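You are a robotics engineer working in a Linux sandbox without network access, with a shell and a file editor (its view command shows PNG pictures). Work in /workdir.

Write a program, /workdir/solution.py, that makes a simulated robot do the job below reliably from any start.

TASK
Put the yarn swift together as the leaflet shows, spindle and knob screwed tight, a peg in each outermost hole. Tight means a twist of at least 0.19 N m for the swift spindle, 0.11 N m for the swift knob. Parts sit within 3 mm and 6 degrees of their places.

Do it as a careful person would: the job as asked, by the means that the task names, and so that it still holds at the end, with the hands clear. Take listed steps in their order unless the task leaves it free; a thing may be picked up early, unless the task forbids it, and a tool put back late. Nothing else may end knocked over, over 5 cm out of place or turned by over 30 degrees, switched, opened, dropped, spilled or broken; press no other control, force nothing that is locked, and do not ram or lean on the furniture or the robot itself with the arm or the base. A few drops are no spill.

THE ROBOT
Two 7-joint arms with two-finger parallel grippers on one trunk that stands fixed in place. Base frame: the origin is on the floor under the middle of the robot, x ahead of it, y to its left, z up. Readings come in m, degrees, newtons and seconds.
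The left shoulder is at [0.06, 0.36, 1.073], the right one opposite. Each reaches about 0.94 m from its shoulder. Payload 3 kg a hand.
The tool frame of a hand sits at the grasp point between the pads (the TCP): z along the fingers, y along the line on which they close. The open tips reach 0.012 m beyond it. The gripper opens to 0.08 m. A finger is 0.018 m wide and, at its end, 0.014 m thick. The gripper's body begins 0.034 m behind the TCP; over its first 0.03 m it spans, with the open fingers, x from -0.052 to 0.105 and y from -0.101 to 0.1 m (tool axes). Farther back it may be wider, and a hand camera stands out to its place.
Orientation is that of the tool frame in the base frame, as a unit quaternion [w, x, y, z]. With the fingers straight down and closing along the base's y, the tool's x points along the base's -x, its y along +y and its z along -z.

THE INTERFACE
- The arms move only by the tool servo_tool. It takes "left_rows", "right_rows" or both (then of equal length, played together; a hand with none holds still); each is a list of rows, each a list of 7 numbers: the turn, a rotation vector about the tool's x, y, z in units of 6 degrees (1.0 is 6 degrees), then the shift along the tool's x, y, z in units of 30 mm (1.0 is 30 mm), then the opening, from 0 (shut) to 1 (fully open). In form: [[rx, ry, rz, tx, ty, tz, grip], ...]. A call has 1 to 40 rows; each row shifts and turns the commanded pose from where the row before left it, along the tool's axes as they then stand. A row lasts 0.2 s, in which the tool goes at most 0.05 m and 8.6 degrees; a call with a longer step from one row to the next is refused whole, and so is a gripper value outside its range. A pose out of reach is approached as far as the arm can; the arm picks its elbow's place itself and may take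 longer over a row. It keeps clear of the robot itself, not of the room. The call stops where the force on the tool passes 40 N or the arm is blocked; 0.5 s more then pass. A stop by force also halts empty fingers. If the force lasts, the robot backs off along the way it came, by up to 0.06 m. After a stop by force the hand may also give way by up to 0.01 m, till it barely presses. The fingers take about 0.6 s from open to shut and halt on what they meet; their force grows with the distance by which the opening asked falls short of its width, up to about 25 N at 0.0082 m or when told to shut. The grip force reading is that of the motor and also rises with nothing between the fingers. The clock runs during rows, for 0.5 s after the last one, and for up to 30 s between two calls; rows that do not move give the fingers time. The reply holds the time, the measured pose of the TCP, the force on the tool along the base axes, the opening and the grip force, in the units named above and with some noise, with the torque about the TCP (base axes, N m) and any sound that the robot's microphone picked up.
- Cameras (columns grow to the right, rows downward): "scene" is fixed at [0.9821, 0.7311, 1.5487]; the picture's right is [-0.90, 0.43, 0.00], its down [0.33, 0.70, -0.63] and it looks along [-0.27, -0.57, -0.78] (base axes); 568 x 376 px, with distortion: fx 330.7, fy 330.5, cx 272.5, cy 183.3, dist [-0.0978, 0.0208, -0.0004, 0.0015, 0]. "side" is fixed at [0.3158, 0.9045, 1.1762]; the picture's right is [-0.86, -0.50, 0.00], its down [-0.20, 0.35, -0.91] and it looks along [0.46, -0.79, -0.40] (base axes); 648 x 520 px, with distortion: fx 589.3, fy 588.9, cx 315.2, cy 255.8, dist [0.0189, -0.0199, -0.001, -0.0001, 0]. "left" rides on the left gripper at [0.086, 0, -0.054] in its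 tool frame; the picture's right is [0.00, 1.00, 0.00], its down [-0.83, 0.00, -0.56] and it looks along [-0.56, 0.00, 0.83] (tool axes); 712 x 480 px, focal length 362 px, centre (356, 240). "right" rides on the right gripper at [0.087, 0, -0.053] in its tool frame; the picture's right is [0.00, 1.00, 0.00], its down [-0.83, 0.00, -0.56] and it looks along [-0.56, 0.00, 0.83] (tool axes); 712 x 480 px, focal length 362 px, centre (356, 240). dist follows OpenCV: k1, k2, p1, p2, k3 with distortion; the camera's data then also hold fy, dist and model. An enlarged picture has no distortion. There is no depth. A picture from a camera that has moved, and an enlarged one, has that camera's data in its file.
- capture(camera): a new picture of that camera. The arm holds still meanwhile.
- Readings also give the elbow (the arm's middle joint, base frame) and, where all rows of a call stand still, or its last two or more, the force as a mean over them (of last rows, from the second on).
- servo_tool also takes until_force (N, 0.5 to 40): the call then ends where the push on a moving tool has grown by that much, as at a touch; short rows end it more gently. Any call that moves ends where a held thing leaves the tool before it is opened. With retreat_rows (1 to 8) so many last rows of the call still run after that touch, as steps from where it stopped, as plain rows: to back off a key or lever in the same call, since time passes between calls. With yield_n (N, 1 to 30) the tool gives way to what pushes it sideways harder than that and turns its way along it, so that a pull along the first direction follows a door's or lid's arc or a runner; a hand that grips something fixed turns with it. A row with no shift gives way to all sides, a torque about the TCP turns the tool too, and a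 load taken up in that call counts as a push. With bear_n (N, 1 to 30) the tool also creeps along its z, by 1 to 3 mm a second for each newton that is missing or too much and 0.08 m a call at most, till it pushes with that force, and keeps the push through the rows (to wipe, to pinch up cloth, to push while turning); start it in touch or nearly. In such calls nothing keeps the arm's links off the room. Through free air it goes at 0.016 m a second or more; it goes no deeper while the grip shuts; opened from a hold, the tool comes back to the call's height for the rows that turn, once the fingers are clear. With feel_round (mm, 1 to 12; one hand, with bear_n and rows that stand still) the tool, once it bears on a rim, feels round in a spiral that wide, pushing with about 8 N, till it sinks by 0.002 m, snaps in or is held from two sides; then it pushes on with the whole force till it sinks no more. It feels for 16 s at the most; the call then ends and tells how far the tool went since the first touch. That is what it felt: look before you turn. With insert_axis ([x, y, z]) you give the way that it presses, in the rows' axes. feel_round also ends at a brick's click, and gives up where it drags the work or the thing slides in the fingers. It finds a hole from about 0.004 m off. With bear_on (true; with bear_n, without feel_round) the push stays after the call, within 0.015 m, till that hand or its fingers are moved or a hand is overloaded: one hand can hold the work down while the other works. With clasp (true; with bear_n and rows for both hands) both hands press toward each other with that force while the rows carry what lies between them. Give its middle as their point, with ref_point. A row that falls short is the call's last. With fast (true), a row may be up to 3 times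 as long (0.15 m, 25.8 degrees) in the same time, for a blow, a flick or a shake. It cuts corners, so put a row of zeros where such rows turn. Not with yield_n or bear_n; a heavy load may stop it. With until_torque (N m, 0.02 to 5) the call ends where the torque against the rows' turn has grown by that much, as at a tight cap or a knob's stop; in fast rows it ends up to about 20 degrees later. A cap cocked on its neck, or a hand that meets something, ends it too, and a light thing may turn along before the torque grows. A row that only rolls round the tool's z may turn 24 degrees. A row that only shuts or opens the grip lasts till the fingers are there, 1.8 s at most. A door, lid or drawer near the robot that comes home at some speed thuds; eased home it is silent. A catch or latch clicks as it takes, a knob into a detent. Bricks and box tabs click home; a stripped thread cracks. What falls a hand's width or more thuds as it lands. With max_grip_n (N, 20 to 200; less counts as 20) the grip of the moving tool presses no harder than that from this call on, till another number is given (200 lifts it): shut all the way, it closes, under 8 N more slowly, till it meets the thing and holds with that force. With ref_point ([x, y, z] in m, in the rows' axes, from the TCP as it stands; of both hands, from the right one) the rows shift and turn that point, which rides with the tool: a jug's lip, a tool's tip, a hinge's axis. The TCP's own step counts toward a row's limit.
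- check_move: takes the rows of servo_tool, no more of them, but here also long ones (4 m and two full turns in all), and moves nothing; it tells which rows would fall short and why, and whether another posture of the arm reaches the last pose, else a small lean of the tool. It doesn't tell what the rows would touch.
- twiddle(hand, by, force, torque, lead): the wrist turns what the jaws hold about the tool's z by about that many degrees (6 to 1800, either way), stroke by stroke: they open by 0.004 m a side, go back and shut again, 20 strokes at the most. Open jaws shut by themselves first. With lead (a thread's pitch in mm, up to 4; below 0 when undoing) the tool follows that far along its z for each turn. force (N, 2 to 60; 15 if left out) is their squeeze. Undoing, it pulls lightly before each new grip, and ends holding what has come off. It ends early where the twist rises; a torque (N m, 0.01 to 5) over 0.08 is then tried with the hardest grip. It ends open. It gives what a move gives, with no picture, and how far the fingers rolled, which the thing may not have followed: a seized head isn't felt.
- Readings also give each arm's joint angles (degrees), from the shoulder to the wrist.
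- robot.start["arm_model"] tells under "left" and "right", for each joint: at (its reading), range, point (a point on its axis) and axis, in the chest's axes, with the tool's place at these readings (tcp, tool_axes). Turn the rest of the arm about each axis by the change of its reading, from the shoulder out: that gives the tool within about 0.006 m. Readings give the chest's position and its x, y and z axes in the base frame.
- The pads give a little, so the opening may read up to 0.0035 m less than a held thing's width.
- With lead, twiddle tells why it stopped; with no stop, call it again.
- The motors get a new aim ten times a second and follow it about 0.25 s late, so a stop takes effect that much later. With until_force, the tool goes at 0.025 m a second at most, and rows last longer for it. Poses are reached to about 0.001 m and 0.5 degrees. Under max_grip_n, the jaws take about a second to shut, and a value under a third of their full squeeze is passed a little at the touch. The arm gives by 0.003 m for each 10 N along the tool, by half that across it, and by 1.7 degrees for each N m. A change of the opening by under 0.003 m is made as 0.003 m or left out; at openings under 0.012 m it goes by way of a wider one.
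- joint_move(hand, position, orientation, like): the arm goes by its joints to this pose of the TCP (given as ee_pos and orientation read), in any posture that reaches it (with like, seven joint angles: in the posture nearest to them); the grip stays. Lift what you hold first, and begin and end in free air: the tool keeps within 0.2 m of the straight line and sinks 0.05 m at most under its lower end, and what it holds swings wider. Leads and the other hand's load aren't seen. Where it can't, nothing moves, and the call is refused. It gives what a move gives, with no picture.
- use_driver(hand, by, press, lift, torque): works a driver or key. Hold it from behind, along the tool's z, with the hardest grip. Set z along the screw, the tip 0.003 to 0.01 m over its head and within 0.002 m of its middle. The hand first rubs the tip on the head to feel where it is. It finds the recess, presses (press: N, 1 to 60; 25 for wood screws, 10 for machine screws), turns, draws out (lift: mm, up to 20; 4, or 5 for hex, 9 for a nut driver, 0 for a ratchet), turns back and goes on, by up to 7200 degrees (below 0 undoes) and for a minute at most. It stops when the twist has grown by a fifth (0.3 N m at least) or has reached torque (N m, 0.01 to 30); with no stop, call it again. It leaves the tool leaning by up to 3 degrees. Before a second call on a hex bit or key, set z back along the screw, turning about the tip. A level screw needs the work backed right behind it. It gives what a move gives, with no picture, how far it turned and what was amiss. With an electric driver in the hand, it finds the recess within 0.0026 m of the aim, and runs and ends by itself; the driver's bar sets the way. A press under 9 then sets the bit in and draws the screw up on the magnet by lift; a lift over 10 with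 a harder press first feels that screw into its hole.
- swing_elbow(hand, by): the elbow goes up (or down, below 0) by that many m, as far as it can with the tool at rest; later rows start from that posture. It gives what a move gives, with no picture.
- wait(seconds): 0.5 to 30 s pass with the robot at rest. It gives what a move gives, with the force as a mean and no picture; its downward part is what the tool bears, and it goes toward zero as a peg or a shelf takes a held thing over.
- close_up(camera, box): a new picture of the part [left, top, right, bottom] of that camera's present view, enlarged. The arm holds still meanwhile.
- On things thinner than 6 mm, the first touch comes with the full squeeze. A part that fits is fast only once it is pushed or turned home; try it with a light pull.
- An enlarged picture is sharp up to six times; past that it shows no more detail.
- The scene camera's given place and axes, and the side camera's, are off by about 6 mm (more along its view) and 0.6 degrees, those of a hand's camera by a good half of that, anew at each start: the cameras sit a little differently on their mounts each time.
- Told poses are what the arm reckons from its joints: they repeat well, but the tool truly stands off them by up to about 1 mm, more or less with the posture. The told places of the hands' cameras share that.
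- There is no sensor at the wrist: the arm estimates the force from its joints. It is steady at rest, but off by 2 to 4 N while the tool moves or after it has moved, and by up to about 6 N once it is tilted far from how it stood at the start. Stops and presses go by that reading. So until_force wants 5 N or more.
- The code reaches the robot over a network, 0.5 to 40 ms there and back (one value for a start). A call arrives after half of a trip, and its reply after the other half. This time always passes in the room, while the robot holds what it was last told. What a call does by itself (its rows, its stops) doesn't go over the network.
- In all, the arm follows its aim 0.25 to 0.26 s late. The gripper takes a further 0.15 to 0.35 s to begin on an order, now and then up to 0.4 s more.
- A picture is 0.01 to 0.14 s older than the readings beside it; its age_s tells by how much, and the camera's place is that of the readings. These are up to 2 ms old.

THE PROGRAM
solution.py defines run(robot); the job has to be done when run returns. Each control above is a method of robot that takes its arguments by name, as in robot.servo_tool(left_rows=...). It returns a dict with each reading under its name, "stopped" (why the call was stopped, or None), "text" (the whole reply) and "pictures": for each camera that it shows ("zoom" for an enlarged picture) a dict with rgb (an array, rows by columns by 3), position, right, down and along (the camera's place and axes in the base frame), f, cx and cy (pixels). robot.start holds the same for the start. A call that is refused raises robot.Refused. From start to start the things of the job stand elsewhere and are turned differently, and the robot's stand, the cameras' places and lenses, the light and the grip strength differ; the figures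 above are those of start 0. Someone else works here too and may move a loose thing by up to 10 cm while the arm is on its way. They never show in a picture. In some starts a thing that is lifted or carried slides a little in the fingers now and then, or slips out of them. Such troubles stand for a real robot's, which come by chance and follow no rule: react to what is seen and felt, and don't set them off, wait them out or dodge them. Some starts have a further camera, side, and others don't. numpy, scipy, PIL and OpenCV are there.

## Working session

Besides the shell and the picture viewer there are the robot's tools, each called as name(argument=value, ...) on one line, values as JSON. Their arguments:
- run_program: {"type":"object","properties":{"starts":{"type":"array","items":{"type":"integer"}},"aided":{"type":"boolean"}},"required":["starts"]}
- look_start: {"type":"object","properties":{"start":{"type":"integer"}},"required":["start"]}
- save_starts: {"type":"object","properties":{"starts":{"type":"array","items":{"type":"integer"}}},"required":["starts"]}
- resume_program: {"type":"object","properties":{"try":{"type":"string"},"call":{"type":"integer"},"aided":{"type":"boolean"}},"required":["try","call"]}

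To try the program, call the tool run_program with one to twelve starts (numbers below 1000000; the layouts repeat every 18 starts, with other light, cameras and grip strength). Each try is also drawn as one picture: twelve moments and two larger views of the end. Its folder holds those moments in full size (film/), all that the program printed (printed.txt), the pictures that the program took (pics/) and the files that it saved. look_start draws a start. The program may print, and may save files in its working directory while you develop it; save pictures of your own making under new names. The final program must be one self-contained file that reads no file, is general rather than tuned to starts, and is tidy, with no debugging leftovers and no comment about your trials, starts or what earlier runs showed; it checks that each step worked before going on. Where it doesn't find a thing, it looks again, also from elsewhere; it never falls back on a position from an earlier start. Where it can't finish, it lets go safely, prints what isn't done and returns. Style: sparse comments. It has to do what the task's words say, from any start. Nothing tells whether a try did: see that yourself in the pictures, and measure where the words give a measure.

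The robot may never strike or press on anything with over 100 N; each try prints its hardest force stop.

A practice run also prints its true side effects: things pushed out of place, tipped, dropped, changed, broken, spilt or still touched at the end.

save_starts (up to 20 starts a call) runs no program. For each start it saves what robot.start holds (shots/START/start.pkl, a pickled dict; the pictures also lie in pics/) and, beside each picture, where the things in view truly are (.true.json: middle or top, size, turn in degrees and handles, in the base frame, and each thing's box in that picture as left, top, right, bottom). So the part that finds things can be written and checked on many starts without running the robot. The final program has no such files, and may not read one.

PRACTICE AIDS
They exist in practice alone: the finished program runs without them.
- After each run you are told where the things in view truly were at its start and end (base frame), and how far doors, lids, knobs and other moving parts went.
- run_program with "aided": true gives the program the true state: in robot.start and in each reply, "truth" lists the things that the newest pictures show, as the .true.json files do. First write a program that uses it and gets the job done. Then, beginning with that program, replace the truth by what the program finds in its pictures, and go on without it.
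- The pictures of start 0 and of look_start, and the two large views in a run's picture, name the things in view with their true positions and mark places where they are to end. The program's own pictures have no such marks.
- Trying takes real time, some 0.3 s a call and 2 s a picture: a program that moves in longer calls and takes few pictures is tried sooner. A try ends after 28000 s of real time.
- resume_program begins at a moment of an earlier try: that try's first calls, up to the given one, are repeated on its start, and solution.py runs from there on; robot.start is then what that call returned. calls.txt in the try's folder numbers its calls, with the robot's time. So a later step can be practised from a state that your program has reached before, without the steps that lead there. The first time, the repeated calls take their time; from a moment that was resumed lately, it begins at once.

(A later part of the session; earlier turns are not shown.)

```bash
cd /workdir; ls dev dev/src; ls runs | tail -30; cat dev/build.sh; cat dev/lim.py; cat dev/wrap.py; cat dev/exp8.py; cat dev/preset.py
```

```text
dev:
build.sh
calib.py
ed.py
exp1.py
exp2.py
exp3.py
exp4.py
exp5.py
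exp6.py
exp7.py
exp8.py
kin.py
layouts.py
lib0.py
lim.py
logged.py
mates.py
off.py
pegs.py
pegs2.py
pegs3.py
pre.py
preset.py
replay.py
sheet.py
short.sh
src
src_025
src_027
src_028
src_028pre
src_030
src_031
src_034
src_035
stress.py
strokes.sh
t1.py
t10.py
t11.py
t12.py
t13.py
t14.py
t15.py
t16.py
t17.py
t18.py
t19.py
t2.py
t20.py
t21.py
t22.py
t23.py
t24.py
t25.py
t26.py
t27.py
t28.py
t29.py
t3.py
t30.py
t31.py
t32.py
t33.py
t34.py
t35.py
t36.py
t37.py
t38.py
t39.py
t4.py
t40.py
t41.py
t42.py
t43.py
t44.py
t45.py
t46.py
t47.py
t48.py
t49.py
t5.py
t6.py
t7.py
t8.py
t9.py
torques.py
tr.sh
tr2.sh
wrap.py

dev/src:
a_geom.py
b_see.py
b_see2.py
c_arm.py
d_plan.py
e_scene.py
f_job.py
030_start44
030_start46
030_start49
031_start5
032_start36
033_start36
034_start20
034_start39
034_start41
034_start43
034_start45
034_start47
034_start48
034_start52
035_start54
035_start55
035_start57
035_start58
035_start60
035_start62
035_start64
035_start67
035_start68
035_start69
035_start71
035_start74
036_start48
037_start48
038_start48
039_start48
cd /workdir; cat dev/src/[a-y]_*.py > solution.py
if [ "$1" != clean ]; then cat dev/wrap.py "$@" >> solution.py; fi
python3 -m py_compile solution.py
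_nt=[0]; _sv=Job.survey
def _survey(s):
    _nt[0]+=1
    if _nt[0]>10: raise RuntimeError('stop: too many troubles')
    return _sv(s)
Job.survey=_survey

# ======== development wrapper ========
import time as _time, pickle as _pickle, traceback as _tb, sys as _sys
np.set_printoptions(precision=1, suppress=True, linewidth=200)
_F = open('trace.txt', 'w')
def _log(*a): print(*a, file=_F, flush=True)
_NAMES = {'cross foot': 'foot', 'swift spindle': 'spindle', 'spacer ring': 'ring', 'swift knob': 'knob', 'swift base': 'base', 'yarn peg': 'peg'}
class Logged:
    def __init__(s, robot):
        s.r, s.start, s.Refused, s.n, s.t, s.truth, s.npic = robot, robot.start, robot.Refused, 0, 0, [], 0
        s.rec = open('replies.pkl', 'wb'); _pickle.dump(robot.start, s.rec)
    def __getattr__(s, name):
        def call(**kw):
            r = getattr(s.r, name)(**kw); s.n += 1
            if r.get('truth'): s.truth = r['truth']
            slim = dict(r); slim['pictures'] = {k: {**p, 'rgb': cv2.imencode('.png', np.asarray(p['rgb'], np.uint8))[1]} for k, p in (r.get('pictures') or {}).items()}
            _pickle.dump((name, kw, slim), s.rec); s.rec.flush()
            o = f'   {s.n} {name[:7]}'; s.npic += len(slim['pictures'])
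            for side in ('left', 'right'):
                if (side + '_rows' in kw or kw.get('hand') == side) and side + '_ee_pos' in r:
                    s.t = r['t']
                    o += f" {side[0].upper()}{len(kw.get(side + '_rows', []))} p{np.round(np.array(r[side + '_ee_pos']) * 1000, 1).tolist()} F{r[side + '_wrist_force']} M{r[side + '_moment']} w{r[side + '_grip_width'] * 1000:.1f}/{r[side + '_finger_force']} q{[round(v) for v in r[side + '_joint angles']]} t{r['t']}"
            o += ' ' + ' '.join(f'{k}={v}' for k, v in kw.items() if not k.endswith('_rows'))
            tail = [l for l in r['text'].split('\n') if not l.startswith(('t:', 'left_', 'right_', 'chest')) and 'stops so far' not in l and 'joints allow' not in l]
            if name not in ('capture', 'close_up'): o += ' | ' + ' | '.join(tail)
            else: o += f' pic#{s.npic}'
            _log(o.replace(', ', ','))
            return r
        return call
_R = None
def _err(part):
    if part is None or part.T is None: return 'none'
    c = [np.array(t['centre']) for t in _R.truth if _NAMES.get(t['name'], t['name']) == part.kind]
    o = f'{part.kind}{part.p * 1000} h{heading(part.T):.1f} l{lean(part.T):.1f}'
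    return o + (f' err{(part.p - min(c, key=lambda q: norm(q - part.p))) * 1000}' if c else '')
def _show(v):
    if isinstance(v, Part): return _err(v)
    if isinstance(v, Arm): return v.side + (f'<{_err(v.load)}>' if v.load else '')
    if isinstance(v, Move): return f"{v.arm.side} c{v.cost:.1f} grip{v.grip.T[:3, 3] * 1000} t{v.grip.tilt} roll{v.arm.angles(v.pick)[0]:.0f} seat={v.seat}"
    if isinstance(v, (float, np.floating)): return f'{v:.4g}'
    if isinstance(v, tuple): return '(' + ' '.join(map(_show, v)) + ')'
    if isinstance(v, Scene): return _err(v.base) + (f' spin{v.spin():.1f}' if v.base.T is not None else '')
    if isinstance(v, (str, int, bool)): return str(v)
    return ''
def _trace(owner, name, enter=False, extra=None):
    f = getattr(owner, name) if owner else globals()[name]
    def g(*a, **k):
        t0 = _time.process_time()
        if enter: _log(f'>> {name} [{_R.n} t{_R.t}]', *map(_show, a))
        try: r = f(*a, **k)
        except Trouble as e:
            _log(f'!! {name}: {e}'); raise
        if not enter: _log(f'== {name}', *map(_show, a), '->', _show(r), extra(*a) if extra else '', f'cpu{_time.process_time() - t0:.1f}')
        return r
    if owner: setattr(owner, name, g)
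    else: globals()[name] = g
for _n in ('survey', 'step', 'fetch', 'lay_down', 'put_back', 'hand_over', 'mate', 'screw', 'tighten', 'shove', 'rake', 'make_room', 'finish', 'let_go', 'straighten'):
    if hasattr(Job, _n): _trace(Job, _n, True)
for _n in ('route', 'gauge', 'hindrance', 'twist_on'): _trace(Job, _n)
for _n in ('refit', 'find'): _trace(Scene, _n)
_trace(Scene, 'refit_load', extra=lambda s, a, v: f'held{(a.held @ a.grasp.T)[:3, 3] * 1000}{Rotation.from_matrix((a.held @ a.grasp.T)[:3, :3]).as_rotvec(degrees=True)}')
_trace(None, 'calibrate'); _trace(None, 'plumb')
def _in_survey():
    f = _sys._getframe(1)
    while f:
        if f.f_code.co_name in ('find_bar', 'find_small', 'find'): return True
        f = f.f_back
    return False
_locate = locate
def locate(part, views, others, reach=6):
    r = _locate(part, views, others, reach)
    if not _in_survey(): _log('== locate', _err(part), f'{r:.2f}')
    return r
_S = open('snaps.pkl', 'wb'); _J = []
_vinit = View.__init__
def _vi(s, picture, arm):
    _vinit(s, picture, arm); s.no = _R.n
View.__init__ = _vi
_jinit = Job.__init__
def _ji(s, robot):
    _J.append(s); _jinit(s, robot)
Job.__init__ = _ji
def _snap(name, views, part=None, arm=None):
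    sc = _J[0].scene; allp = [sc.board, sc.rack, *sc.stand, *sc.rotor, *sc.loose]
    _pickle.dump(dict(name=name, n=_R.n, truth=_R.truth, views=[(v.no, v.arm.side, v.arm.lens, v.arm.white, v.arm.mount, v.opening, v.fix) for v in views],
        parts=[(p.kind, p.T) for p in allp], ns=len(sc.stand), nr=len(sc.rotor), part=allp.index(part) if part in allp else None,
        arm=arm and (arm.side, arm.T, arm.held, arm.grasp and dict(arm.grasp.__dict__))), _S); _S.flush()
def _snapper(owner, name, pick):
    f = getattr(owner, name) if owner else globals()[name]
    def g(*a, **k):
        if not _in_survey(): _snap(name, *pick(*a))
        return f(*a, **k)
    if owner: setattr(owner, name, g)
    else: globals()[name] = g
_snapper(Scene, 'refit_load', lambda s, a, v, *r: (v, a.load, a))
_snapper(Scene, 'refit', lambda s, v, *r: (v,))
_snapper(Scene, 'take_in', lambda s, v, *r: (v,))
_snapper(None, 'locate', lambda p, v, *r: (v, p)); _snapper(None, 'plumb', lambda p, v, *r: (v, p))
_run = run
def run(robot):
    global _R
    _R = Logged(robot); t0 = _time.time()
    try: _run(_R)
    except Exception:
        _log(_tb.format_exc()); print(_tb.format_exc()[-900:])
    print(f'calls {_R.n} pics {_R.npic} sim {_R.t} real {_time.time() - t0:.0f} cpu {_time.process_time():.0f}')
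def _pegs(robot):
    r=robot.capture(camera='scene')
    return [t['tilt'] for t in sorted((t for t in r['truth'] if t['name']=='yarn peg'), key=lambda t: np.arctan2(t['centre'][1]-0.17,t['centre'][0]-0.75))]
def _fin(job,robot):
    t0=_R.t
    for _ in range(3):
        try: job.finish(); break
        except Trouble as e: print('trouble',e); job.let_go(); job.survey()
    print('after',_pegs(robot),f'{_R.t-t0:.0f}s spin{job.scene.spin():.1f}',len(job.scene.loose))
def _exp(robot):
    job=Job(robot); sc=job.scene; job.survey(); rng=np.random.default_rng(1)
    print('before',_pegs(robot)); _fin(job,robot)
    for rnd in range(4):
        for peg in sc.rotor[2:]:
            grips=[Grip(14,0,20,tilt,gape=20) for tilt in range(-45,46,15)]
            starts=np.array([T@g.T for T in alike('peg',upright(peg.T)) for g in grips])
            a=rnd*np.pi/2+rng.uniform(-.5,.5); tip=about(carry(peg.T,PIN),turn((np.cos(a),np.sin(a),0),8))
            arm,i=job.cheapest([starts,tip@starts],0.034,sc.obstacles(peg)); hold=inv(upright(peg.T))@starts[i]; real=peg; peg=Part('peg',peg.T)
            job.travel(arm,shift(z=LIFT)@starts[i],0.034); plumb(peg,arm.look(),sc.parts(real),4)
            job.descend(arm,peg.T@hold); arm.clamp(0.014)
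            peg.T=about(carry(peg.T,PIN),turn((np.cos(a),np.sin(a),0),8))@upright(peg.T)
            arm.go(peg.T@hold,2*MM,2); arm.jaws(0.034); arm.rise(LIFT); peg.T=upright(peg.T)
        print('before',_pegs(robot)); job.left.shunned=[]; job.right.shunned=[]; _fin(job,robot)
    for arm in job.arms: job.park(arm)
_run=_exp
import sys,pickle,numpy as np
run,n=sys.argv[1],int(sys.argv[2])
f=open(f'/workdir/runs/{run}/snaps.pkl','rb'); S=None
while True:
    try: s=pickle.load(f)
    except EOFError: break
    if s['n']<=n: S=s
print('_P=',[(k,None if T is None else np.round(T,5).tolist()) for k,T in S['parts']]); print(f"_NS,_NR={S['ns']},{S['nr']}")
print('''_ji2=Job.__init__
def _j2(s,robot):
    robot.start['pictures'].update(robot.capture(camera='left')['pictures']); robot.start['pictures'].update(robot.capture(camera='right')['pictures'])
    _ji2(s,robot); sc=s.scene; P=[Part(k,None if T is None else np.array(T)) for k,T in _P]
    sc.board,sc.rack,sc.base=P[:3]; sc.stand=P[2:2+_NS]; sc.rotor=P[2+_NS:2+_NS+_NR]; sc.loose=P[2+_NS+_NR:]; sc.home=sc.base.p[:2]
Job.__init__=_j2''')
```

```bash
cd /workdir; sed -n 1,420p dev/src/f_job.py
```

```text
# ---------------------------------------------------------------- the job

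STROKE = 255  # degrees that the wrist turns in one go: an odd number of half facets
PLUMB = 2.7  # degrees by which a peg may lean
RECEIVE = turn(X, -60) @ turn(Z, -90) @ DOWN


class Job:
    def __init__(self, robot):
        self.left, self.right = self.arms = Arm(robot, 'left'), Arm(robot, 'right')
        self.scene, self.surveys, self.calibrated = Scene(self.arms), 0, set()
        self.move, self.cleared = None, []  # the move that is being made, and the parts laid aside for this step

    # ---- moving about

    def travel(self, arm, goal, opening=None, alone=True):
        """Goes to the pose over all that is in the way, as low as is safe."""
        for other in self.arms:
            if alone and other is not arm:
                self.park(other)
        arm.lift_elbow()
        boxes = fingers(max(arm.opening, opening or 0)) + PALM
        for droop in (-7, 7) if arm.load else ():
            boxes += placed(arm.load.shape.bulk, turn(Y, droop) @ arm.held)
        for z in np.arange(min(arm.T[2, 3], goal[2, 3]), TOP + 0.36, 0.012):
            a, b = (shift(z=max(0, z - T[2, 3])) @ T for T in (arm.T, goal))
            way = np.array(arm.path(a, b, 0.025 if arm.load else 0.04))
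            if self.scene.board.T is None:
                if z > TOP + 0.25:
                    break
            elif min(gaps(way, boxes, self.scene.obstacles(arm.load)).min(), lowest(way, boxes).min() - TOP) > 0.016:
                break
        if opening is not None:
            arm.grip = min(1.0, opening / 0.08)
        stopped = arm.follow(arm.path(arm.T, a, 0.025) + list(way) + arm.path(b, goal, 0.025))
        if not stopped and arm.off(goal) > 3 * MM:
            stopped = arm.go(goal)
        if stopped or arm.off(goal) > 6 * MM:
            if not arm.load and not arm.rise(max(0, TOP + 0.25 - arm.T[2, 3])) and arm.T[2, 3] > TOP + 0.22:
                arm.unwind()
            raise Trouble(f'the {arm.side} hand did not get where it was to go')

    def park(self, arm):
        if arm.off(arm.rest) > 0.03:
            self.travel(arm, arm.rest, alone=False)
        if np.abs(arm.joints[[2, 4]]).max() > 0.6:
            arm.unwind()

    def descend(self, arm, goal):
        """Brings the open hand down round a part."""
        arm.go(shift(z=0.03) @ goal, 0.02)
        for height in (0.008, 0):
            if arm.go(shift(z=height) @ goal, 0.004, until_force=8) and arm.off(goal) > 2 * MM:
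                raise Trouble('the fingers met something on their way down')

    def survey(self):
        """Looks at the whole board with both hands; each time from somewhat other places."""
        views, (dx, dy) = [], [(0, 0), (0.04, 0.04), (0.02, -0.04), (0.07, 0)][self.surveys % 4]
        self.surveys += 1
        for arm, (y0, y1) in zip(self.arms, ((0.33, 0.46), (-0.03, -0.19))):
            ahead = flat(0.61 + dx, y0 + dy, 1.06) @ turn(Y, 4 + 140 * dx)
            for stop in (ahead, flat(0.73 - dx, y1 + dy, 1.02, -90 * arm.sign)):
                self.travel(arm, stop @ DOWN, 0.08)
                arm.jaws(0.08)
                views += arm.look()
                if calibrate(views[-1]) > 0.7:
                    self.calibrated.add(arm)
        if len(self.calibrated) < 2:
            raise Trouble('a hand camera does not show the fingers clearly')
        self.scene.take_in(views)
        return views

    # ---- planning

    def meeting(self):
        """The left hand's pose when it takes the spindle over."""
        return shift(*self.scene.board.p + (-0.12, -0.07, 0.145)) @ RECEIVE

    def stroke_start(self, arm, T):
        """The upright pose at T's place, with the pads on T's facets, from which the wrist can turn a whole stroke."""
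        roll = arm.mid_roll(shift(*T[:3, 3]) @ DOWN) + STROKE / 2
        return shift(*T[:3, 3]) @ turn(Z, roll + wrap(heading(T) - roll, 30)) @ DOWN

    def seat_table(self, arm, part, seats):
        """Like table, for the part's seats. Threaded parts need an upright hand, or else the other hand."""
        scene, grips, obstacles = self.scene, GRIPS[part.kind], self.scene.obstacles(part)
        if part.kind not in THREAD:
            cost, poses = scene.table(arm, 'peg hole' if part.kind == 'peg' else part.kind, seats, grips, obstacles)
            return cost + [grip.blindness() if part.kind in BARS else 0 for grip in grips], poses
        cost, poses = np.full((1, len(grips)), np.inf), np.zeros((1, len(grips), 4, 4))
        for i, grip in enumerate(grips):
            if grip.tilt == 0:
                poses[0, i] = self.stroke_start(arm, seats[0] @ grip.T)
                cost[0, i] = arm.strain(poses[0, i])[0] + grip.cost
            elif part.kind == 'spindle' and arm is self.right and grip.width == COLLAR_GRIP.width:
                spindle = self.meeting() @ inv(SHAFT.T)
                T = min((spindle @ turn(Z, a) @ grip.T for a in (0, 180)), key=lambda T: T[2, 2])
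                taker = placed(fingers(SHAFT.open) + PALM, self.meeting())
                room = gaps(T[None], fingers(grip.open) + PALM, taker + obstacles)[0]
                poses[0, i], cost[0, i] = T, arm.strain(T)[0] + 4 * (1 - room / 0.03) ** 2 if room > 3 * MM else np.inf
        return cost, poses

    def route(self, part, seats, aside=False):
        """The first move on the best way to a seat. Where needed (or with aside) the way leads over free places."""
        scene, grips = self.scene, GRIPS[part.kind]
        rows = [[scene.table(arm, part.kind, [part.T], grips, scene.obstacles(part)) for arm in self.arms],
                [self.seat_table(arm, part, seats) for arm in self.arms]]
        direct = min((here[0] + there[0]).min() for here, there in zip(*rows))
        places = scene.free_places(part) if aside or direct > 16 else []
        if aside and stands(part.T):
            places = scene.sockets(part.kind) or places
        if places:
            later = scene.ghosts('foot', 'lower arm', 'upper arm') if part.kind == 'knob' else scene.ghosts('foot')
            obstacles = scene.obstacles(part) + bulk([p for p in later if p.kind != part.kind])
            rows.append([scene.table(arm, part.kind, places, grips, obstacles) for arm in self.arms])
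        cost, poses = (np.concatenate([np.concatenate([t[i] for t in row], 1) for row in rows]) for i in (0, 1))
        left = np.r_[np.inf, np.zeros(len(seats)), np.full(len(places), np.inf)]
        for _ in range(2):
            left[1:] = np.minimum(left, 6 + (cost + (cost + left[:, None]).min(0)).min(1))[1:]
        if aside:
            left[1:1 + len(seats)] = np.inf
        total = cost[0] + cost + left[:, None]
        goal, i = np.unravel_index(total.argmin(), total.shape)
        return Move(total[goal, i], self.arms[i // len(grips)], grips[i % len(grips)], poses[0, i], poses[goal, i],
                    goal <= len(seats))

    def hindrance(self, part, seats):
        """A loose part that keeps the hand off this one, lies where it is to go, or couldn't be taken later."""
        scene = self.scene
        others = [p for p in scene.loose if p is not part and p.T is not None and self.cleared.count(p) < 2]
        best, sockets = (self.route(part, seats).cost, None), scene.sockets('peg')
        for other in others if best[0] > 19 else ():
            cost, was = scene.reach(other, scene.obstacles(other)) + 6, other.T
            if cost < min(best[0], 25) and (not stands(was) or other.kind == 'peg' and sockets):
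                other.T = sockets[0] if stands(was) else None
                best = min(best, (cost + self.route(part, seats).cost, other), key=lambda b: b[0])
                other.T = was
        if best[1]:
            return best[1]
        ghosts = bulk(scene.ghosts(*{'foot': ['foot'], 'lower arm': ['lower arm', 'upper arm']}.get(part.kind, [])))
        for other in others if ghosts else ():
            if gaps(other.T[None], other.shape.bulk, ghosts)[0] < 8 * MM:
                return other
            near = other.kind not in BARS and norm(other.p - scene.base.p) < 0.3
            if near and scene.reach(other, scene.obstacles(other, part) + ghosts) > 8:
                return other
        return None

    # ---- taking and placing

    def fetch(self, part, seats, aside=False):
        """Picks the part up and returns the move that it is held for."""
        scene, looks = self.scene, 0
        while True:
            self.move = move = self.route(part, seats, aside)
            if np.isinf(move.cost):
                self.make_room(part)
                raise Trouble(f'there is no way to take the {part.kind}')
            arm, hover = move.arm, shift(z=LIFT) @ move.pick
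            if looks and arm.off(hover) < 0.012:
                break
            self.travel(arm, hover, move.grip.open)
            views, looks = arm.look(), looks + 1
            core = carry(part.T, COLOURS[part.kind][1])
            hidden = part.kind not in BARS and views[0].open_to(core, scene.parts(part)).mean() < 0.5
            lost = not hidden and relocate(part, views, scene.parts()) < 0.55
            if lost or looks > 4 or norm(part.p - part.lay[:3, 3]) > 0.025:
                raise Trouble(f'the {part.kind} is not where it was')
            part.lay = part.T
        self.descend(arm, move.pick)
        arm.clamp(move.grip.width)
        x, _, z = (inv(arm.T) @ move.pick)[:3, 3]
        arm.load, arm.held, arm.grasp, arm.taken = part, shift(x, 0, z) @ inv(move.grip.T), move.grip, arm.T
        arm.rise(0.025)
        return move

    def make_room(self, part):
        """Gets the swift out of the way of a part that can't be taken, or else pushes the part aside."""
        scene, swift, best = self.scene, self.scene.stand + self.scene.rotor, (np.inf,)
        dx = scene.home[0] + 0.025 * np.sign(scene.base.p[0] - part.p[0]) - scene.base.p[0]
        moves = [(a, STILL) for a in (0, 22, -22, 45, -45) if scene.rotor or not a]
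        for slide in (np.array([dx, s * dy]) for s in (-1, 1) for dy in (0.04, 0.09, 0.14, 0.19)):
            way = np.array([shift(*k * slide) for k in (0.2, 0.4, 0.6, 0.8, 1)])
            clear = gaps(way, bulk(swift), bulk(scene.parts(*swift))).min() > MM
            if clear and abs(scene.base.p[1] + slide[1] - scene.home[1]) < 0.21:
                moves.append((0, slide))
        for degrees, slide in moves:
            with scene.suppose(degrees, slide):
                crowding = 60 - 300 * gaps(part.T[None], part.shape.bulk, bulk(swift), 0.1)[0]
                cost = min(scene.reach(part, scene.obstacles(part)), crowding)
            cost += 30 * norm(slide) + 5 * bool(degrees or slide.any())
            best = min(best, (cost, degrees, slide), key=lambda b: b[0])
        if best[1] or best[2].any():
            self.shove(*best[1:])
        elif not stands(part.T):
            self.rake(part)

    def rake(self, part):
        """Pushes the part toward the open and toward the robot, with the fingers shut."""
        scene, corners, starts, pushes, merits = self.scene, carry(part.T, part.shape.corners), [], [], []
        obstacles = scene.obstacles(part) + bulk([scene.board] * int(overhang(scene.board, part.p) > 0))
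        low, high = corners[:, 2].min(), corners[:, 2].max()
        heights = low + 4 * MM, high - 4.5 * MM
        if on_edge(part.kind, part.T):  # it is to fall face up
            aims = [(part.p + k * part.T[:3, 0], -part.T[:3, 2]) for k in (-0.08, -0.04, 0.04, 0.08)]
            heights = heights[1:]
        elif part.kind in BARS:
            end, (along, across) = part.shape.corners[:, 0].max() - 0.02, part.T[:3, :2].T
            aims = [(part.p + k * end * along, s * across) for s in (-1, 1) for k in np.linspace(-1.05, 1.05, 9)]
            aims += [(part.p - s * end * along, s * along) for s in (-1, 1)]
        else:
            thick = 0.7 * corners[corners[:, 2] > high - MM].mean(0) + 0.3 * part.p
            aims = [(thick, turn(Z, a)[:3, 0]) for a in range(0, 360, 20)]
        for aim, way in aims:
            way, toward = unit(way * (1, 1, 0)), unit(scene.board.p - (0.08, 0, 0) - part.p)
            room = gaps(np.array([shift(*0.015 * k * way) @ part.T for k in range(4)]), part.shape.bulk, obstacles)
            if room[1] < room[0] - 3 * MM and room[3] < 0.02 or part.p[0] + 0.05 * way[0] > max(0.8, part.p[0] + 0.015):
                continue
            merit = 100 * room.sum() + 5 * way @ toward - 30 * norm(aim - part.p)
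            hands = np.array([turn(Z, a + np.degrees(np.arctan2(way[1], way[0]))) @ turn(Y, tilt) @ DOWN
                              for a in range(0, 360, 30) for tilt in range(-45, 46, 15)])
            for back, z in itertools.product((0.03, 0.034, 0.038, 0.045), heights):
                for T, under in zip(hands, lowest(hands, fingers(0))):
                    starts.append(shift(*(aim - back * way - 0.008 * T[:3, 2])[:2], z - under) @ T)
                    pushes.append(shift(*(back + 0.025) * way))
                    merits.append(merit - 200 * (z - low))
        if not starts:
            raise Trouble(f'the {part.kind} is hemmed in')
        starts, pushes = np.array(starts), np.array(pushes)
        arm, i = self.cheapest([pushes @ starts], 0, scene.obstacles(part),
                               lambda arm: scene.costs(arm, starts, 0, scene.obstacles()) - merits)
        self.travel(arm, shift(z=LIFT) @ starts[i], 0)
        self.descend(arm, starts[i])
        arm.go(pushes[i] @ starts[i], 0.004, until_force=10)
        arm.rise(LIFT)

    def cheapest(self, sweep, opening, obstacles, extra=lambda arm: 0):
        """Chooses the arm and the start for a move; sweep gives all starts' poses at each stage of that move."""
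        cost = np.array([extra(arm) + sum(self.scene.costs(arm, poses, opening, obstacles) for poses in sweep)
                         for arm in self.arms])
        side, i = np.unravel_index(cost.argmin(), cost.shape)
        if np.isinf(cost[side, i]):
            raise Trouble('neither hand can get to the work')
        return self.arms[side], i

    def check_load(self, arm, views):
        if self.scene.refit_load(arm, views) < 0.5:
            raise Trouble(f'the {arm.load.kind} is not to be seen between the fingers')

    def lay_down(self, arm, place):
        """Lays the held part down in this pose."""
        part = arm.load
        self.travel(arm, shift(z=0.04) @ place @ inv(arm.held))
        if part.kind not in BARS:
            self.scene.refit_load(arm, arm.look())
            place = pose((swing(part.T[:3, 2], place[:3, 2]) @ part.T)[:3, :3], place[:3, 3])
        goal = place @ inv(arm.held)
        goal[2, 3] += max(-0.5 * MM, TOP - lowest(goal[None], fingers(arm.grasp.open) + PALM)[0])
        arm.go(shift(z=0.015) @ goal, 0.01)
        if not stands(place):
            arm.go(goal, 0.002, until_force=8)
        elif not self.sink(arm, goal, 1.2 * MM):
            arm.shunned.append(goal)
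            arm.rise(0.02)
            raise Trouble(f'the {part.kind} does not go into the rack')
        arm.release(arm.grasp.open)
        part.T = part.lay = place
        arm.rise(LIFT)

    def put_back(self, arm):
        """Lays the held part down where it came from or on a free place; failing that, with the hand as it took it."""
        scene, part = self.scene, arm.load
        places = [part.lay] + scene.sockets(part.kind) + scene.free_places(part)
        places = np.vstack([alike(part.kind, T) for T in places])
        cost = scene.costs(arm, places @ inv(arm.held), arm.grasp.open, scene.obstacles(part))
        cost += 15 * norm(places[:, :3, 3] - part.lay[:3, 3], axis=1)
        R = arm.taken @ arm.held
        self.lay_down(arm, places[cost.argmin()] if np.isfinite(cost.min())
                      else pose(R[:3, :3], [*part.lay[:2, 3], rest_height(part.kind, R)]))

    def hand_over(self, move):
        giver, taker, part = self.right, self.left, self.right.load
        self.travel(giver, move.place)
        self.check_load(giver, giver.look(carry(part.T, part.shape.corners)))
        spindle = self.meeting() @ inv(SHAFT.T)
        goal = pose((swing(part.T[:3, 2], spindle[:3, 2]) @ part.T)[:3, :3], spindle[:3, 3]) @ inv(giver.held)
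        if gaps(goal[None], fingers(giver.grasp.open) + PALM, placed(fingers(0.03) + PALM, self.meeting()))[0] < MM:
            raise Trouble('the spindle has turned between the fingers')
        giver.settle(goal)
        self.travel(taker, shift(y=0.08) @ self.meeting() @ shift(z=-0.07), 0.03, alone=False)
        goal = shift(*carry(part.T, SHAFT.T[:3, 3])) @ swing(spindle[:3, 2], part.T[:3, 2]) @ RECEIVE
        taker.go(goal @ shift(z=-0.05))
        for back in (0.01, 0):
            if taker.go(goal @ shift(z=-back), 0.005, until_force=8):
                taker.go(goal @ shift(z=-0.08))
                raise Trouble('the hands met in passing the spindle')
        try:
            taker.clamp(SHAFT.width)
        except Trouble:
            taker.jaws(0.03)
            taker.go(goal @ shift(z=-0.08))
            raise
        giver.release(0.05)
        taker.load, taker.held, taker.grasp, taker.taken = part, inv(SHAFT.T), SHAFT, DOWN
        giver.go(giver.T @ shift(z=-0.07))
        self.park(giver)

    def align(self, arm, seat_shows=True):
        """Looks at the held part and its seat together."""
        scene, part = self.scene, arm.load
        end = part.shape.corners[part.shape.corners[:, 2] < (-0.03 if part.kind == 'peg' else 0.012)]
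        if part.kind in BARS:
            end = SIGNS * (0.025, 0.025, 0.011)
        detail = np.vstack([carry(part.T, end), carry(shift(z=min(ENTRY[part.kind], 0.02)) @ scene.seat_of(part), end)])
        views = arm.look() if part.kind == 'foot' else arm.look(detail)
        self.check_load(arm, views)
        if seat_shows:
            scene.track(views)

    def over_seat(self, arm, height):
        return self.scene.seat_of(arm.load) @ shift(z=height) @ inv(arm.held)

    def sink(self, arm, goal, stir):
        """Lowers the hand to the goal; with stir, in circles of that radius. Returns whether it got there."""
        for _ in range(2):
            way = arm.path(arm.T, goal, 0.3 * MM if stir else 1.5 * MM)
            radii = stir * np.minimum(1, np.minimum(np.arange(len(way)), np.arange(len(way))[::-1]) / 5)
            way = [shift(r * np.cos(0.9 * i), r * np.sin(0.9 * i)) @ T for i, (r, T) in enumerate(zip(radii, way))]
            if not arm.follow(way, until_force=7 if stir else 5) or arm.T[2, 3] < goal[2, 3] + 3 * MM:
                return True
        return False

    def mate(self, arm, place):
        """Brings the held part down on its seat, or on the start of its thread."""
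        scene, part = self.scene, arm.load
        entry, end = ENTRY[part.kind], THREAD.get(part.kind, 0)
        hides_seat = part.kind in BARS
        beside = 0.05 * np.sign(place[:3, 1] @ (arm.pivots[0] - place[:3, 3])) * hides_seat
        for stir in (0, 1.2 * MM, 1.8 * MM, 1.2 * MM):
            self.travel(arm, shift(z=entry + 0.025) @ place @ shift(y=beside))
            self.align(arm)
            goal = self.over_seat(arm, end)[None]
            room = gaps(goal, fingers(arm.grasp.open - 6 * MM) + PALM, scene.obstacles(part))[0]
            if room < 0 or lowest(goal, fingers(arm.grasp.width) + PALM)[0] < TOP - MM:
                raise Trouble(f'the {part.kind} has turned between the fingers')
            arm.go(self.over_seat(arm, entry + 0.016), 0.015)
            arm.go(self.over_seat(arm, entry + 0.008), 0.004)
            if arm.off(self.over_seat(arm, entry + 0.008)) > 4 * MM:
                raise Trouble(f'the {part.kind} cannot be brought over its place')
            self.align(arm, not hides_seat)
            arm.go(self.over_seat(arm, entry + 0.004), 0.003)
            arm.settle(self.over_seat(arm, entry + 0.002))
            self.sink(arm, self.over_seat(arm, end - (0.0015 if end else 0.0005)), stir)
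            self.align(arm)
            if scene.seated(part, end + (MM if end else 2 * MM), 4 * (part.kind in BARS)):
                return
            arm.rise(entry + 0.02 - scene.misfit(part)[1])
            scene.arrange()
            place = self.over_seat(arm, 0)
        raise Trouble(f'the {part.kind} does not go into its place')

    def gauge(self, arm, part, degrees=3):
        """Looks where a part that was let go sits on the swift. Returns its height over its seat."""
        scene, height = self.scene, self.scene.misfit(part)[1]
        views = arm.look(carry(part.T, SIGNS * 0.025 if part.kind in BARS else part.shape.corners))
        scene.track(views, 5, degrees)
        seat, facets, best = scene.seat_of(part) @ shift(z=height), 15 * (part.kind in THREAD), (0.0, None)
        sigma = (1, 1, 0.7, 0.5, 0.5, 1) if part.kind in BARS else (1, 1, 1.5, 1.5, 1.5, 1 + facets)
        for turned_ in (0, 10, -10) if facets else (0,):
            part.T = seat @ turn(Z, turned_)
            score = share(best_fit([part], views, scene.parts(), sigma, (2.5, 2.5, 3, 0, 0, 0)))
            best = max(best, (score, part.T), key=lambda b: b[0])
        if best[0] < 0.5:
            raise Trouble(f'the {part.kind} has not stayed on the swift')
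        part.T = part.lay = best[1]
        return scene.misfit(part)[1]

    # ---- screwing

    def twist_on(self, arm, axis, degrees, step, press, **options):
        """Turns the hand clockwise about the upright through axis, pressed down by press.

        Returns how far it turned, and by how much the torque grew."""
        arm.follow([shift(z=-press * k) @ arm.T for k in (0.5, 1, 1)])
        start, torque, angles = arm.T, arm.torque, np.linspace(0, degrees, int(np.ceil(degrees / step)) + 1)[1:]
        arm.follow([shift(z=-a / 360 * MM) @ about(axis, turn(Z, -a)) @ start for a in angles], **options)
        return (heading(start @ inv(arm.T)) + 30) % 360 - 30, arm.torque - torque

    def facet(self, part):
        return heading(inv(self.scene.base.T) @ part.T)

    def screw(self, arm, part, grip):
        """Screws the part down in strokes that stop at a rise of the twist.

        Such a stop backs off a little, so the last stroke is a short one that goes on and fails to turn the part."""
        scene, firm = self.scene, False
        for _ in range(30):
            facet, base = self.facet(part), heading(scene.base.T)
            if not arm.load:
                arm.settle(self.stroke_start(arm, scene.seat_of(part) @ shift(z=scene.misfit(part)[1]) @ grip.T))
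                arm.clamp(grip.width)
            axis = carry(arm.T, X * carry(inv(arm.T), part.p if arm.load else scene.base.p))
            if firm:
                turned_, torque = self.twist_on(arm, axis, 20, 3, 2.5 * MM)
            else:
                turned_, torque = self.twist_on(arm, axis, STROKE, 7.5, 2 * MM, until_torque=0.25)
            arm.release(grip.open)
            part.T = shift(z=-turned_ / 720 * MM) @ about(part.p, turn(Z, -turned_)) @ part.T
            goal = self.stroke_start(arm, part.T @ grip.T)
            arm.go(shift(*goal[:3, 3]) @ turn(Z, arm.angles(arm.T)[0]) @ DOWN)
            arm.roll(arm.angles(goal)[0] - arm.angles(arm.T)[0])
            down, moved = self.gauge(arm, part, 10) < 1.6 * MM, facet - self.facet(part)
            resisted = part.kind == 'spindle' or torque > 0.15 or wrap(base - heading(scene.base.T)) > 2
            if firm and down and resisted and abs(wrap(moved - 3, 30)) < 6:
                arm.rise(LIFT)
                return
            firm = down and (abs(wrap(moved - turned_, 30)) > 4 or not firm and turned_ < STROKE - 10)
        raise Trouble(f'the {part.kind} does not go down its thread')
```

```bash
cd /workdir; sed -n 420,700p dev/src/f_job.py; cat dev/torques.py
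```

```text
        raise Trouble(f'the {part.kind} does not go down its thread')

    def tighten(self, part):
        """The smooth shaft slips too soon: holds the base down by the collar and turns that till the fingers slip."""
        scene, press = self.scene, 5 * MM
        for _ in range(10):
            starts = np.array([scene.seat_of(part) @ turn(Z, a) @ COLLAR_GRIP.T for a in range(0, 360, 30)])
            sweep = [about(part.p, turn(Z, -a)) @ starts for a in (0, 22, 45)]
            arm, i = self.cheapest(sweep, COLLAR_GRIP.open, scene.obstacles(part))
            seat = scene.seat_of(part)
            self.travel(arm, shift(z=LIFT) @ starts[i], COLLAR_GRIP.open)
            self.gauge(arm, part)
            facet, base = self.facet(part), heading(scene.base.T)
            arm.shunned.append(starts[i])
            onto_facets = flat(*scene.seat_of(part)[:3, 3], wrap(heading(part.T) - heading(seat), 30))
            self.descend(arm, onto_facets @ shift(*-seat[:3, 3]) @ starts[i])
            arm.clamp(COLLAR_GRIP.width)
            turned_ = self.twist_on(arm, part.p, 45, 3, press)[0]
            arm.release(COLLAR_GRIP.open)
            arm.rise(LIFT)
            height = self.gauge(arm, part, 10)
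            if abs(wrap(heading(scene.base.T) - base)) > 8:
                press = min(press + 2 * MM, 9 * MM)
            elif height < 1.5 * MM and turned_ > 35 and abs(wrap(self.facet(part) - facet, 30)) < 6:
                return
        raise Trouble('the spindle does not get tight')

    # ---- moving the swift

    def shove(self, degrees, slide=STILL):
        """Pushes the rotor round, or slides the whole swift, with one of its bars between the fingers."""
        scene = self.scene
        scene.arrange()
        bars, moving = scene.rotor[:2] or scene.stand[:2], scene.rotor + scene.stand * (not degrees)
        width = np.ptp(bars[0].shape.corners[:, 1])
        grips = [Grip(width / MM, s * x, 6, tilt) for s in (-1, 1) for x in (60, 80, 100) for tilt in (0, -15, 15)]
        starts = np.array([T @ grip.T for b in bars for T in alike(b.kind, b.T) for grip in grips])
        opening = grips[0].open
        crowded = np.where(gaps(starts, fingers(opening) + PALM, scene.obstacles(*bars)) > 4 * MM, 0, np.inf)

        def way(angle):
            steps = np.linspace(0, 1, int(abs(angle) / 3 + norm(slide) / 0.006) + 2)
            return [shift(*k * slide) @ about(scene.base.p, turn(Z, k * angle)) for k in steps]

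        sweep = [T @ starts for T in way(degrees)[::5] + way(degrees)[-1:]]
        arm, i = self.cheapest(sweep, opening, scene.obstacles(*moving), lambda arm: crowded)
        slack = 1.5 * np.sign(degrees)
        held, aim = inv(bars[0].T) @ starts[i], scene.spin() + degrees + slack
        self.travel(arm, shift(z=LIFT) @ starts[i], opening)
        scene.track(arm.look())
        start = bars[0].T @ held
        self.descend(arm, start)
        arm.jaws(width + 3 * MM if degrees else 0)
        arm.follow([T @ start for T in way(wrap(aim - scene.spin()) if degrees else 0)])
        scene.displace(wrap(arm.angles(arm.T)[0] - arm.angles(start)[0]), STILL if degrees else (arm.T - start)[:2, 3])
        arm.jaws(opening)
        arm.rise(LIFT)
        scene.track(arm.look(), 8, 8)
        scene.arrange()

    def offer_hole(self, peg):
        """Turns the rotor by quarters while that brings a free hole into much easier reach."""
        for _ in range(2):
            options = []
            for degrees in (0, -90, 90, -180, 180):
                with self.scene.suppose(degrees):
                    cost = self.route(peg, self.scene.seats('peg')).cost
                options.append((cost + abs(degrees) / 18, abs(degrees), degrees))
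                if options[0][0] < 7:
                    break
            if not min(options)[2]:
                break
            self.shove(np.clip(min(options)[2], -90, 90))

    # ---- the steps

    def step(self):
        """Does the next thing that is to be done, and checks it."""
        scene = self.scene
        scene.arrange()
        kind = scene.loose[0].kind
        known = [p for p in scene.loose if p.kind == kind and p.T is not None]
        if not known:
            raise Trouble(f'the {kind} was not found')
        part = min(known, key=lambda p: (not scene.seated(p), lean(p.T) > 20, p.p[0]))
        if scene.seated(part, THREAD.get(kind, 0)):
            arm, grip = self.left, GRIPS[kind][0]
            if kind in THREAD:
                self.travel(arm, shift(z=LIFT) @ self.stroke_start(arm, part.T @ grip.T), grip.open)
                self.gauge(arm, part)
                self.descend(arm, self.stroke_start(arm, part.T @ grip.T))
        else:
            if kind == 'peg':
                self.offer_hole(part)
            seats = scene.seats(kind)
            other = self.hindrance(part, seats)
            move = self.fetch(other, scene.seats(other.kind) or [other.T], True) if other else self.fetch(part, seats)
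            arm, grip, place = move.arm, move.grip, move.place
            if not move.seat:
                self.cleared.append(arm.load)
                self.lay_down(arm, place @ inv(grip.T))
                if len(self.cleared) > 5:
                    raise Trouble(f'there is no good way to take the {kind}')
                return
            if kind == 'spindle' and grip is not SHAFT:
                self.hand_over(move)
                arm, grip, place = self.left, SHAFT, self.stroke_start(self.left, seats[0] @ SHAFT.T)
            self.mate(arm, place)
            if kind not in THREAD:
                arm.release(grip.open)
                part.T = scene.seat_of(part)
                arm.rise(LIFT)
                self.gauge(arm, part)
                if not scene.seated(part):
                    raise Trouble(f'the {kind} is not down in its place')
        if kind in THREAD:
            self.screw(arm, part, grip)
        if kind == 'spindle':
            self.tighten(part)
        scene.add(part)
        self.move, self.cleared, self.left.shunned, self.right.shunned = None, [], [], []

    def straighten(self, peg, seen):
        """Looks at a peg from close by, and sets it upright if it leans. Returns whether all was left as it was."""
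        scene, grips = self.scene, [Grip(14, 0, 20, tilt, gape=20) for tilt in range(-45, 46, 15)]
        for looked in (False, True):
            starts = np.array([T @ grip.T for T in alike('peg', upright(seen.T)) for grip in grips])
            holds = inv(upright(seen.T)) @ starts
            try:
                arm, i = self.cheapest([starts, seen.T @ holds], grips[0].open, scene.obstacles(peg))
            except Trouble:  # the far side may be out of reach
                self.shove(90)
                self.shove(90)
                return False
            if not looked or arm.off(shift(z=LIFT) @ starts[i]) > 0.012:
                self.travel(arm, shift(z=LIFT) @ starts[i], grips[0].open)
                seen.T = peg.T
                if plumb(seen, arm.look(), scene.parts(peg), 4) < 0.55:
                    scene.rotor.remove(peg)
                    scene.loose.append(peg)
                    raise Trouble('a peg is not in its hole')
            if lean(seen.T) < PLUMB:
                return True
        arm.shunned.append(starts[i])
        self.descend(arm, seen.T @ holds[i])
        arm.clamp(grips[0].width)
        goal = shift(z=0.5 * MM) @ upright(seen.T) @ holds[i]
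        arm.go(goal, 2 * MM, 2)
        arm.settle(goal)
        arm.jaws(grips[0].open)
        arm.rise(LIFT)
        return False

    def finish(self):
        """Turns the rotor in line with the feet, as the leaflet shows it, and sees that all pegs stand upright."""
        scene = self.scene
        if norm(scene.home - scene.base.p[:2]) > 0.03:
            self.shove(0, scene.home - scene.base.p[:2])
        for _ in range(4):
            if abs(wrap(scene.spin(), 180)) > 2:
                self.shove(-wrap(scene.spin(), 180))
        for _ in range(6):
            views, untouched = self.survey(), True
            if abs(wrap(scene.spin(), 180)) > 4:
                raise Trouble('the rotor is not in line with the feet')
            for peg in scene.rotor[2:]:
                seen = Part('peg', peg.T)
                if plumb(seen, views, scene.parts(peg), 2) < 0.7 or lean(seen.T) > PLUMB:
                    untouched &= self.straighten(peg, seen)
            if untouched:
                return
        raise Trouble('a peg does not stay upright')

    def let_go(self):
        """Frees both hands without dropping anything."""
        if self.move:
            self.move.arm.shunned += [self.move.pick, self.move.place]
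            self.move = None
        for arm in self.arms:
            if arm.load:
                self.put_back(arm)
            elif arm.T[2, 3] < TOP + 0.2:
                arm.jaws(min(0.08, arm.opening + 0.012))
                arm.rise(LIFT)


def run(robot):
    job, failures, lost, done = Job(robot), Counter(), True, False
    while not done and failures[len(job.scene.loose)] < 8:
        try:
            if lost:
                job.let_go()
                job.survey()
                lost = False
            if job.scene.loose:
                job.step()
            else:
                job.finish()
                done = True
        except (Trouble, robot.Refused) as trouble:
            print(f'Trying again: {trouble}.')
            failures[len(job.scene.loose)] += 1
            lost = True
    with suppress(Trouble, robot.Refused):
        job.let_go()
    for arm in job.arms:
        with suppress(Trouble, robot.Refused):
            job.park(arm)
    if not done:
        print('Not done:', ', '.join(part.kind for part in job.scene.loose) or 'lining the rotor up with the feet')
import sys,re,os
for run in sys.argv[1:]:
    L=open(f'{run}/trace.txt').read().split('\n'); o=[]; phase=None; res={}
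    for i,l in enumerate(L):
        if l.startswith('>> screw'): phase='knob' if 'knob' in l else 'shaft'
        if l.startswith('>> tighten'): phase='collar'
        if l.startswith('== twist_on'):
            g=lambda s: float(re.search(r'M\[([^]]*)\]',s).group(1).split(',')[2])
            b=[x for x in L[:i] if x.startswith('   ')][-1]; a=[x for x in L[i:] if x.startswith('   ')][0]
            res.setdefault(phase,[]).append(round(g(b)-g(a),2))
    print(os.path.basename(run),'shaft',res.get('shaft',[])[-2:],'collar',res.get('collar'),'knob',res.get('knob',[])[-3:])
```

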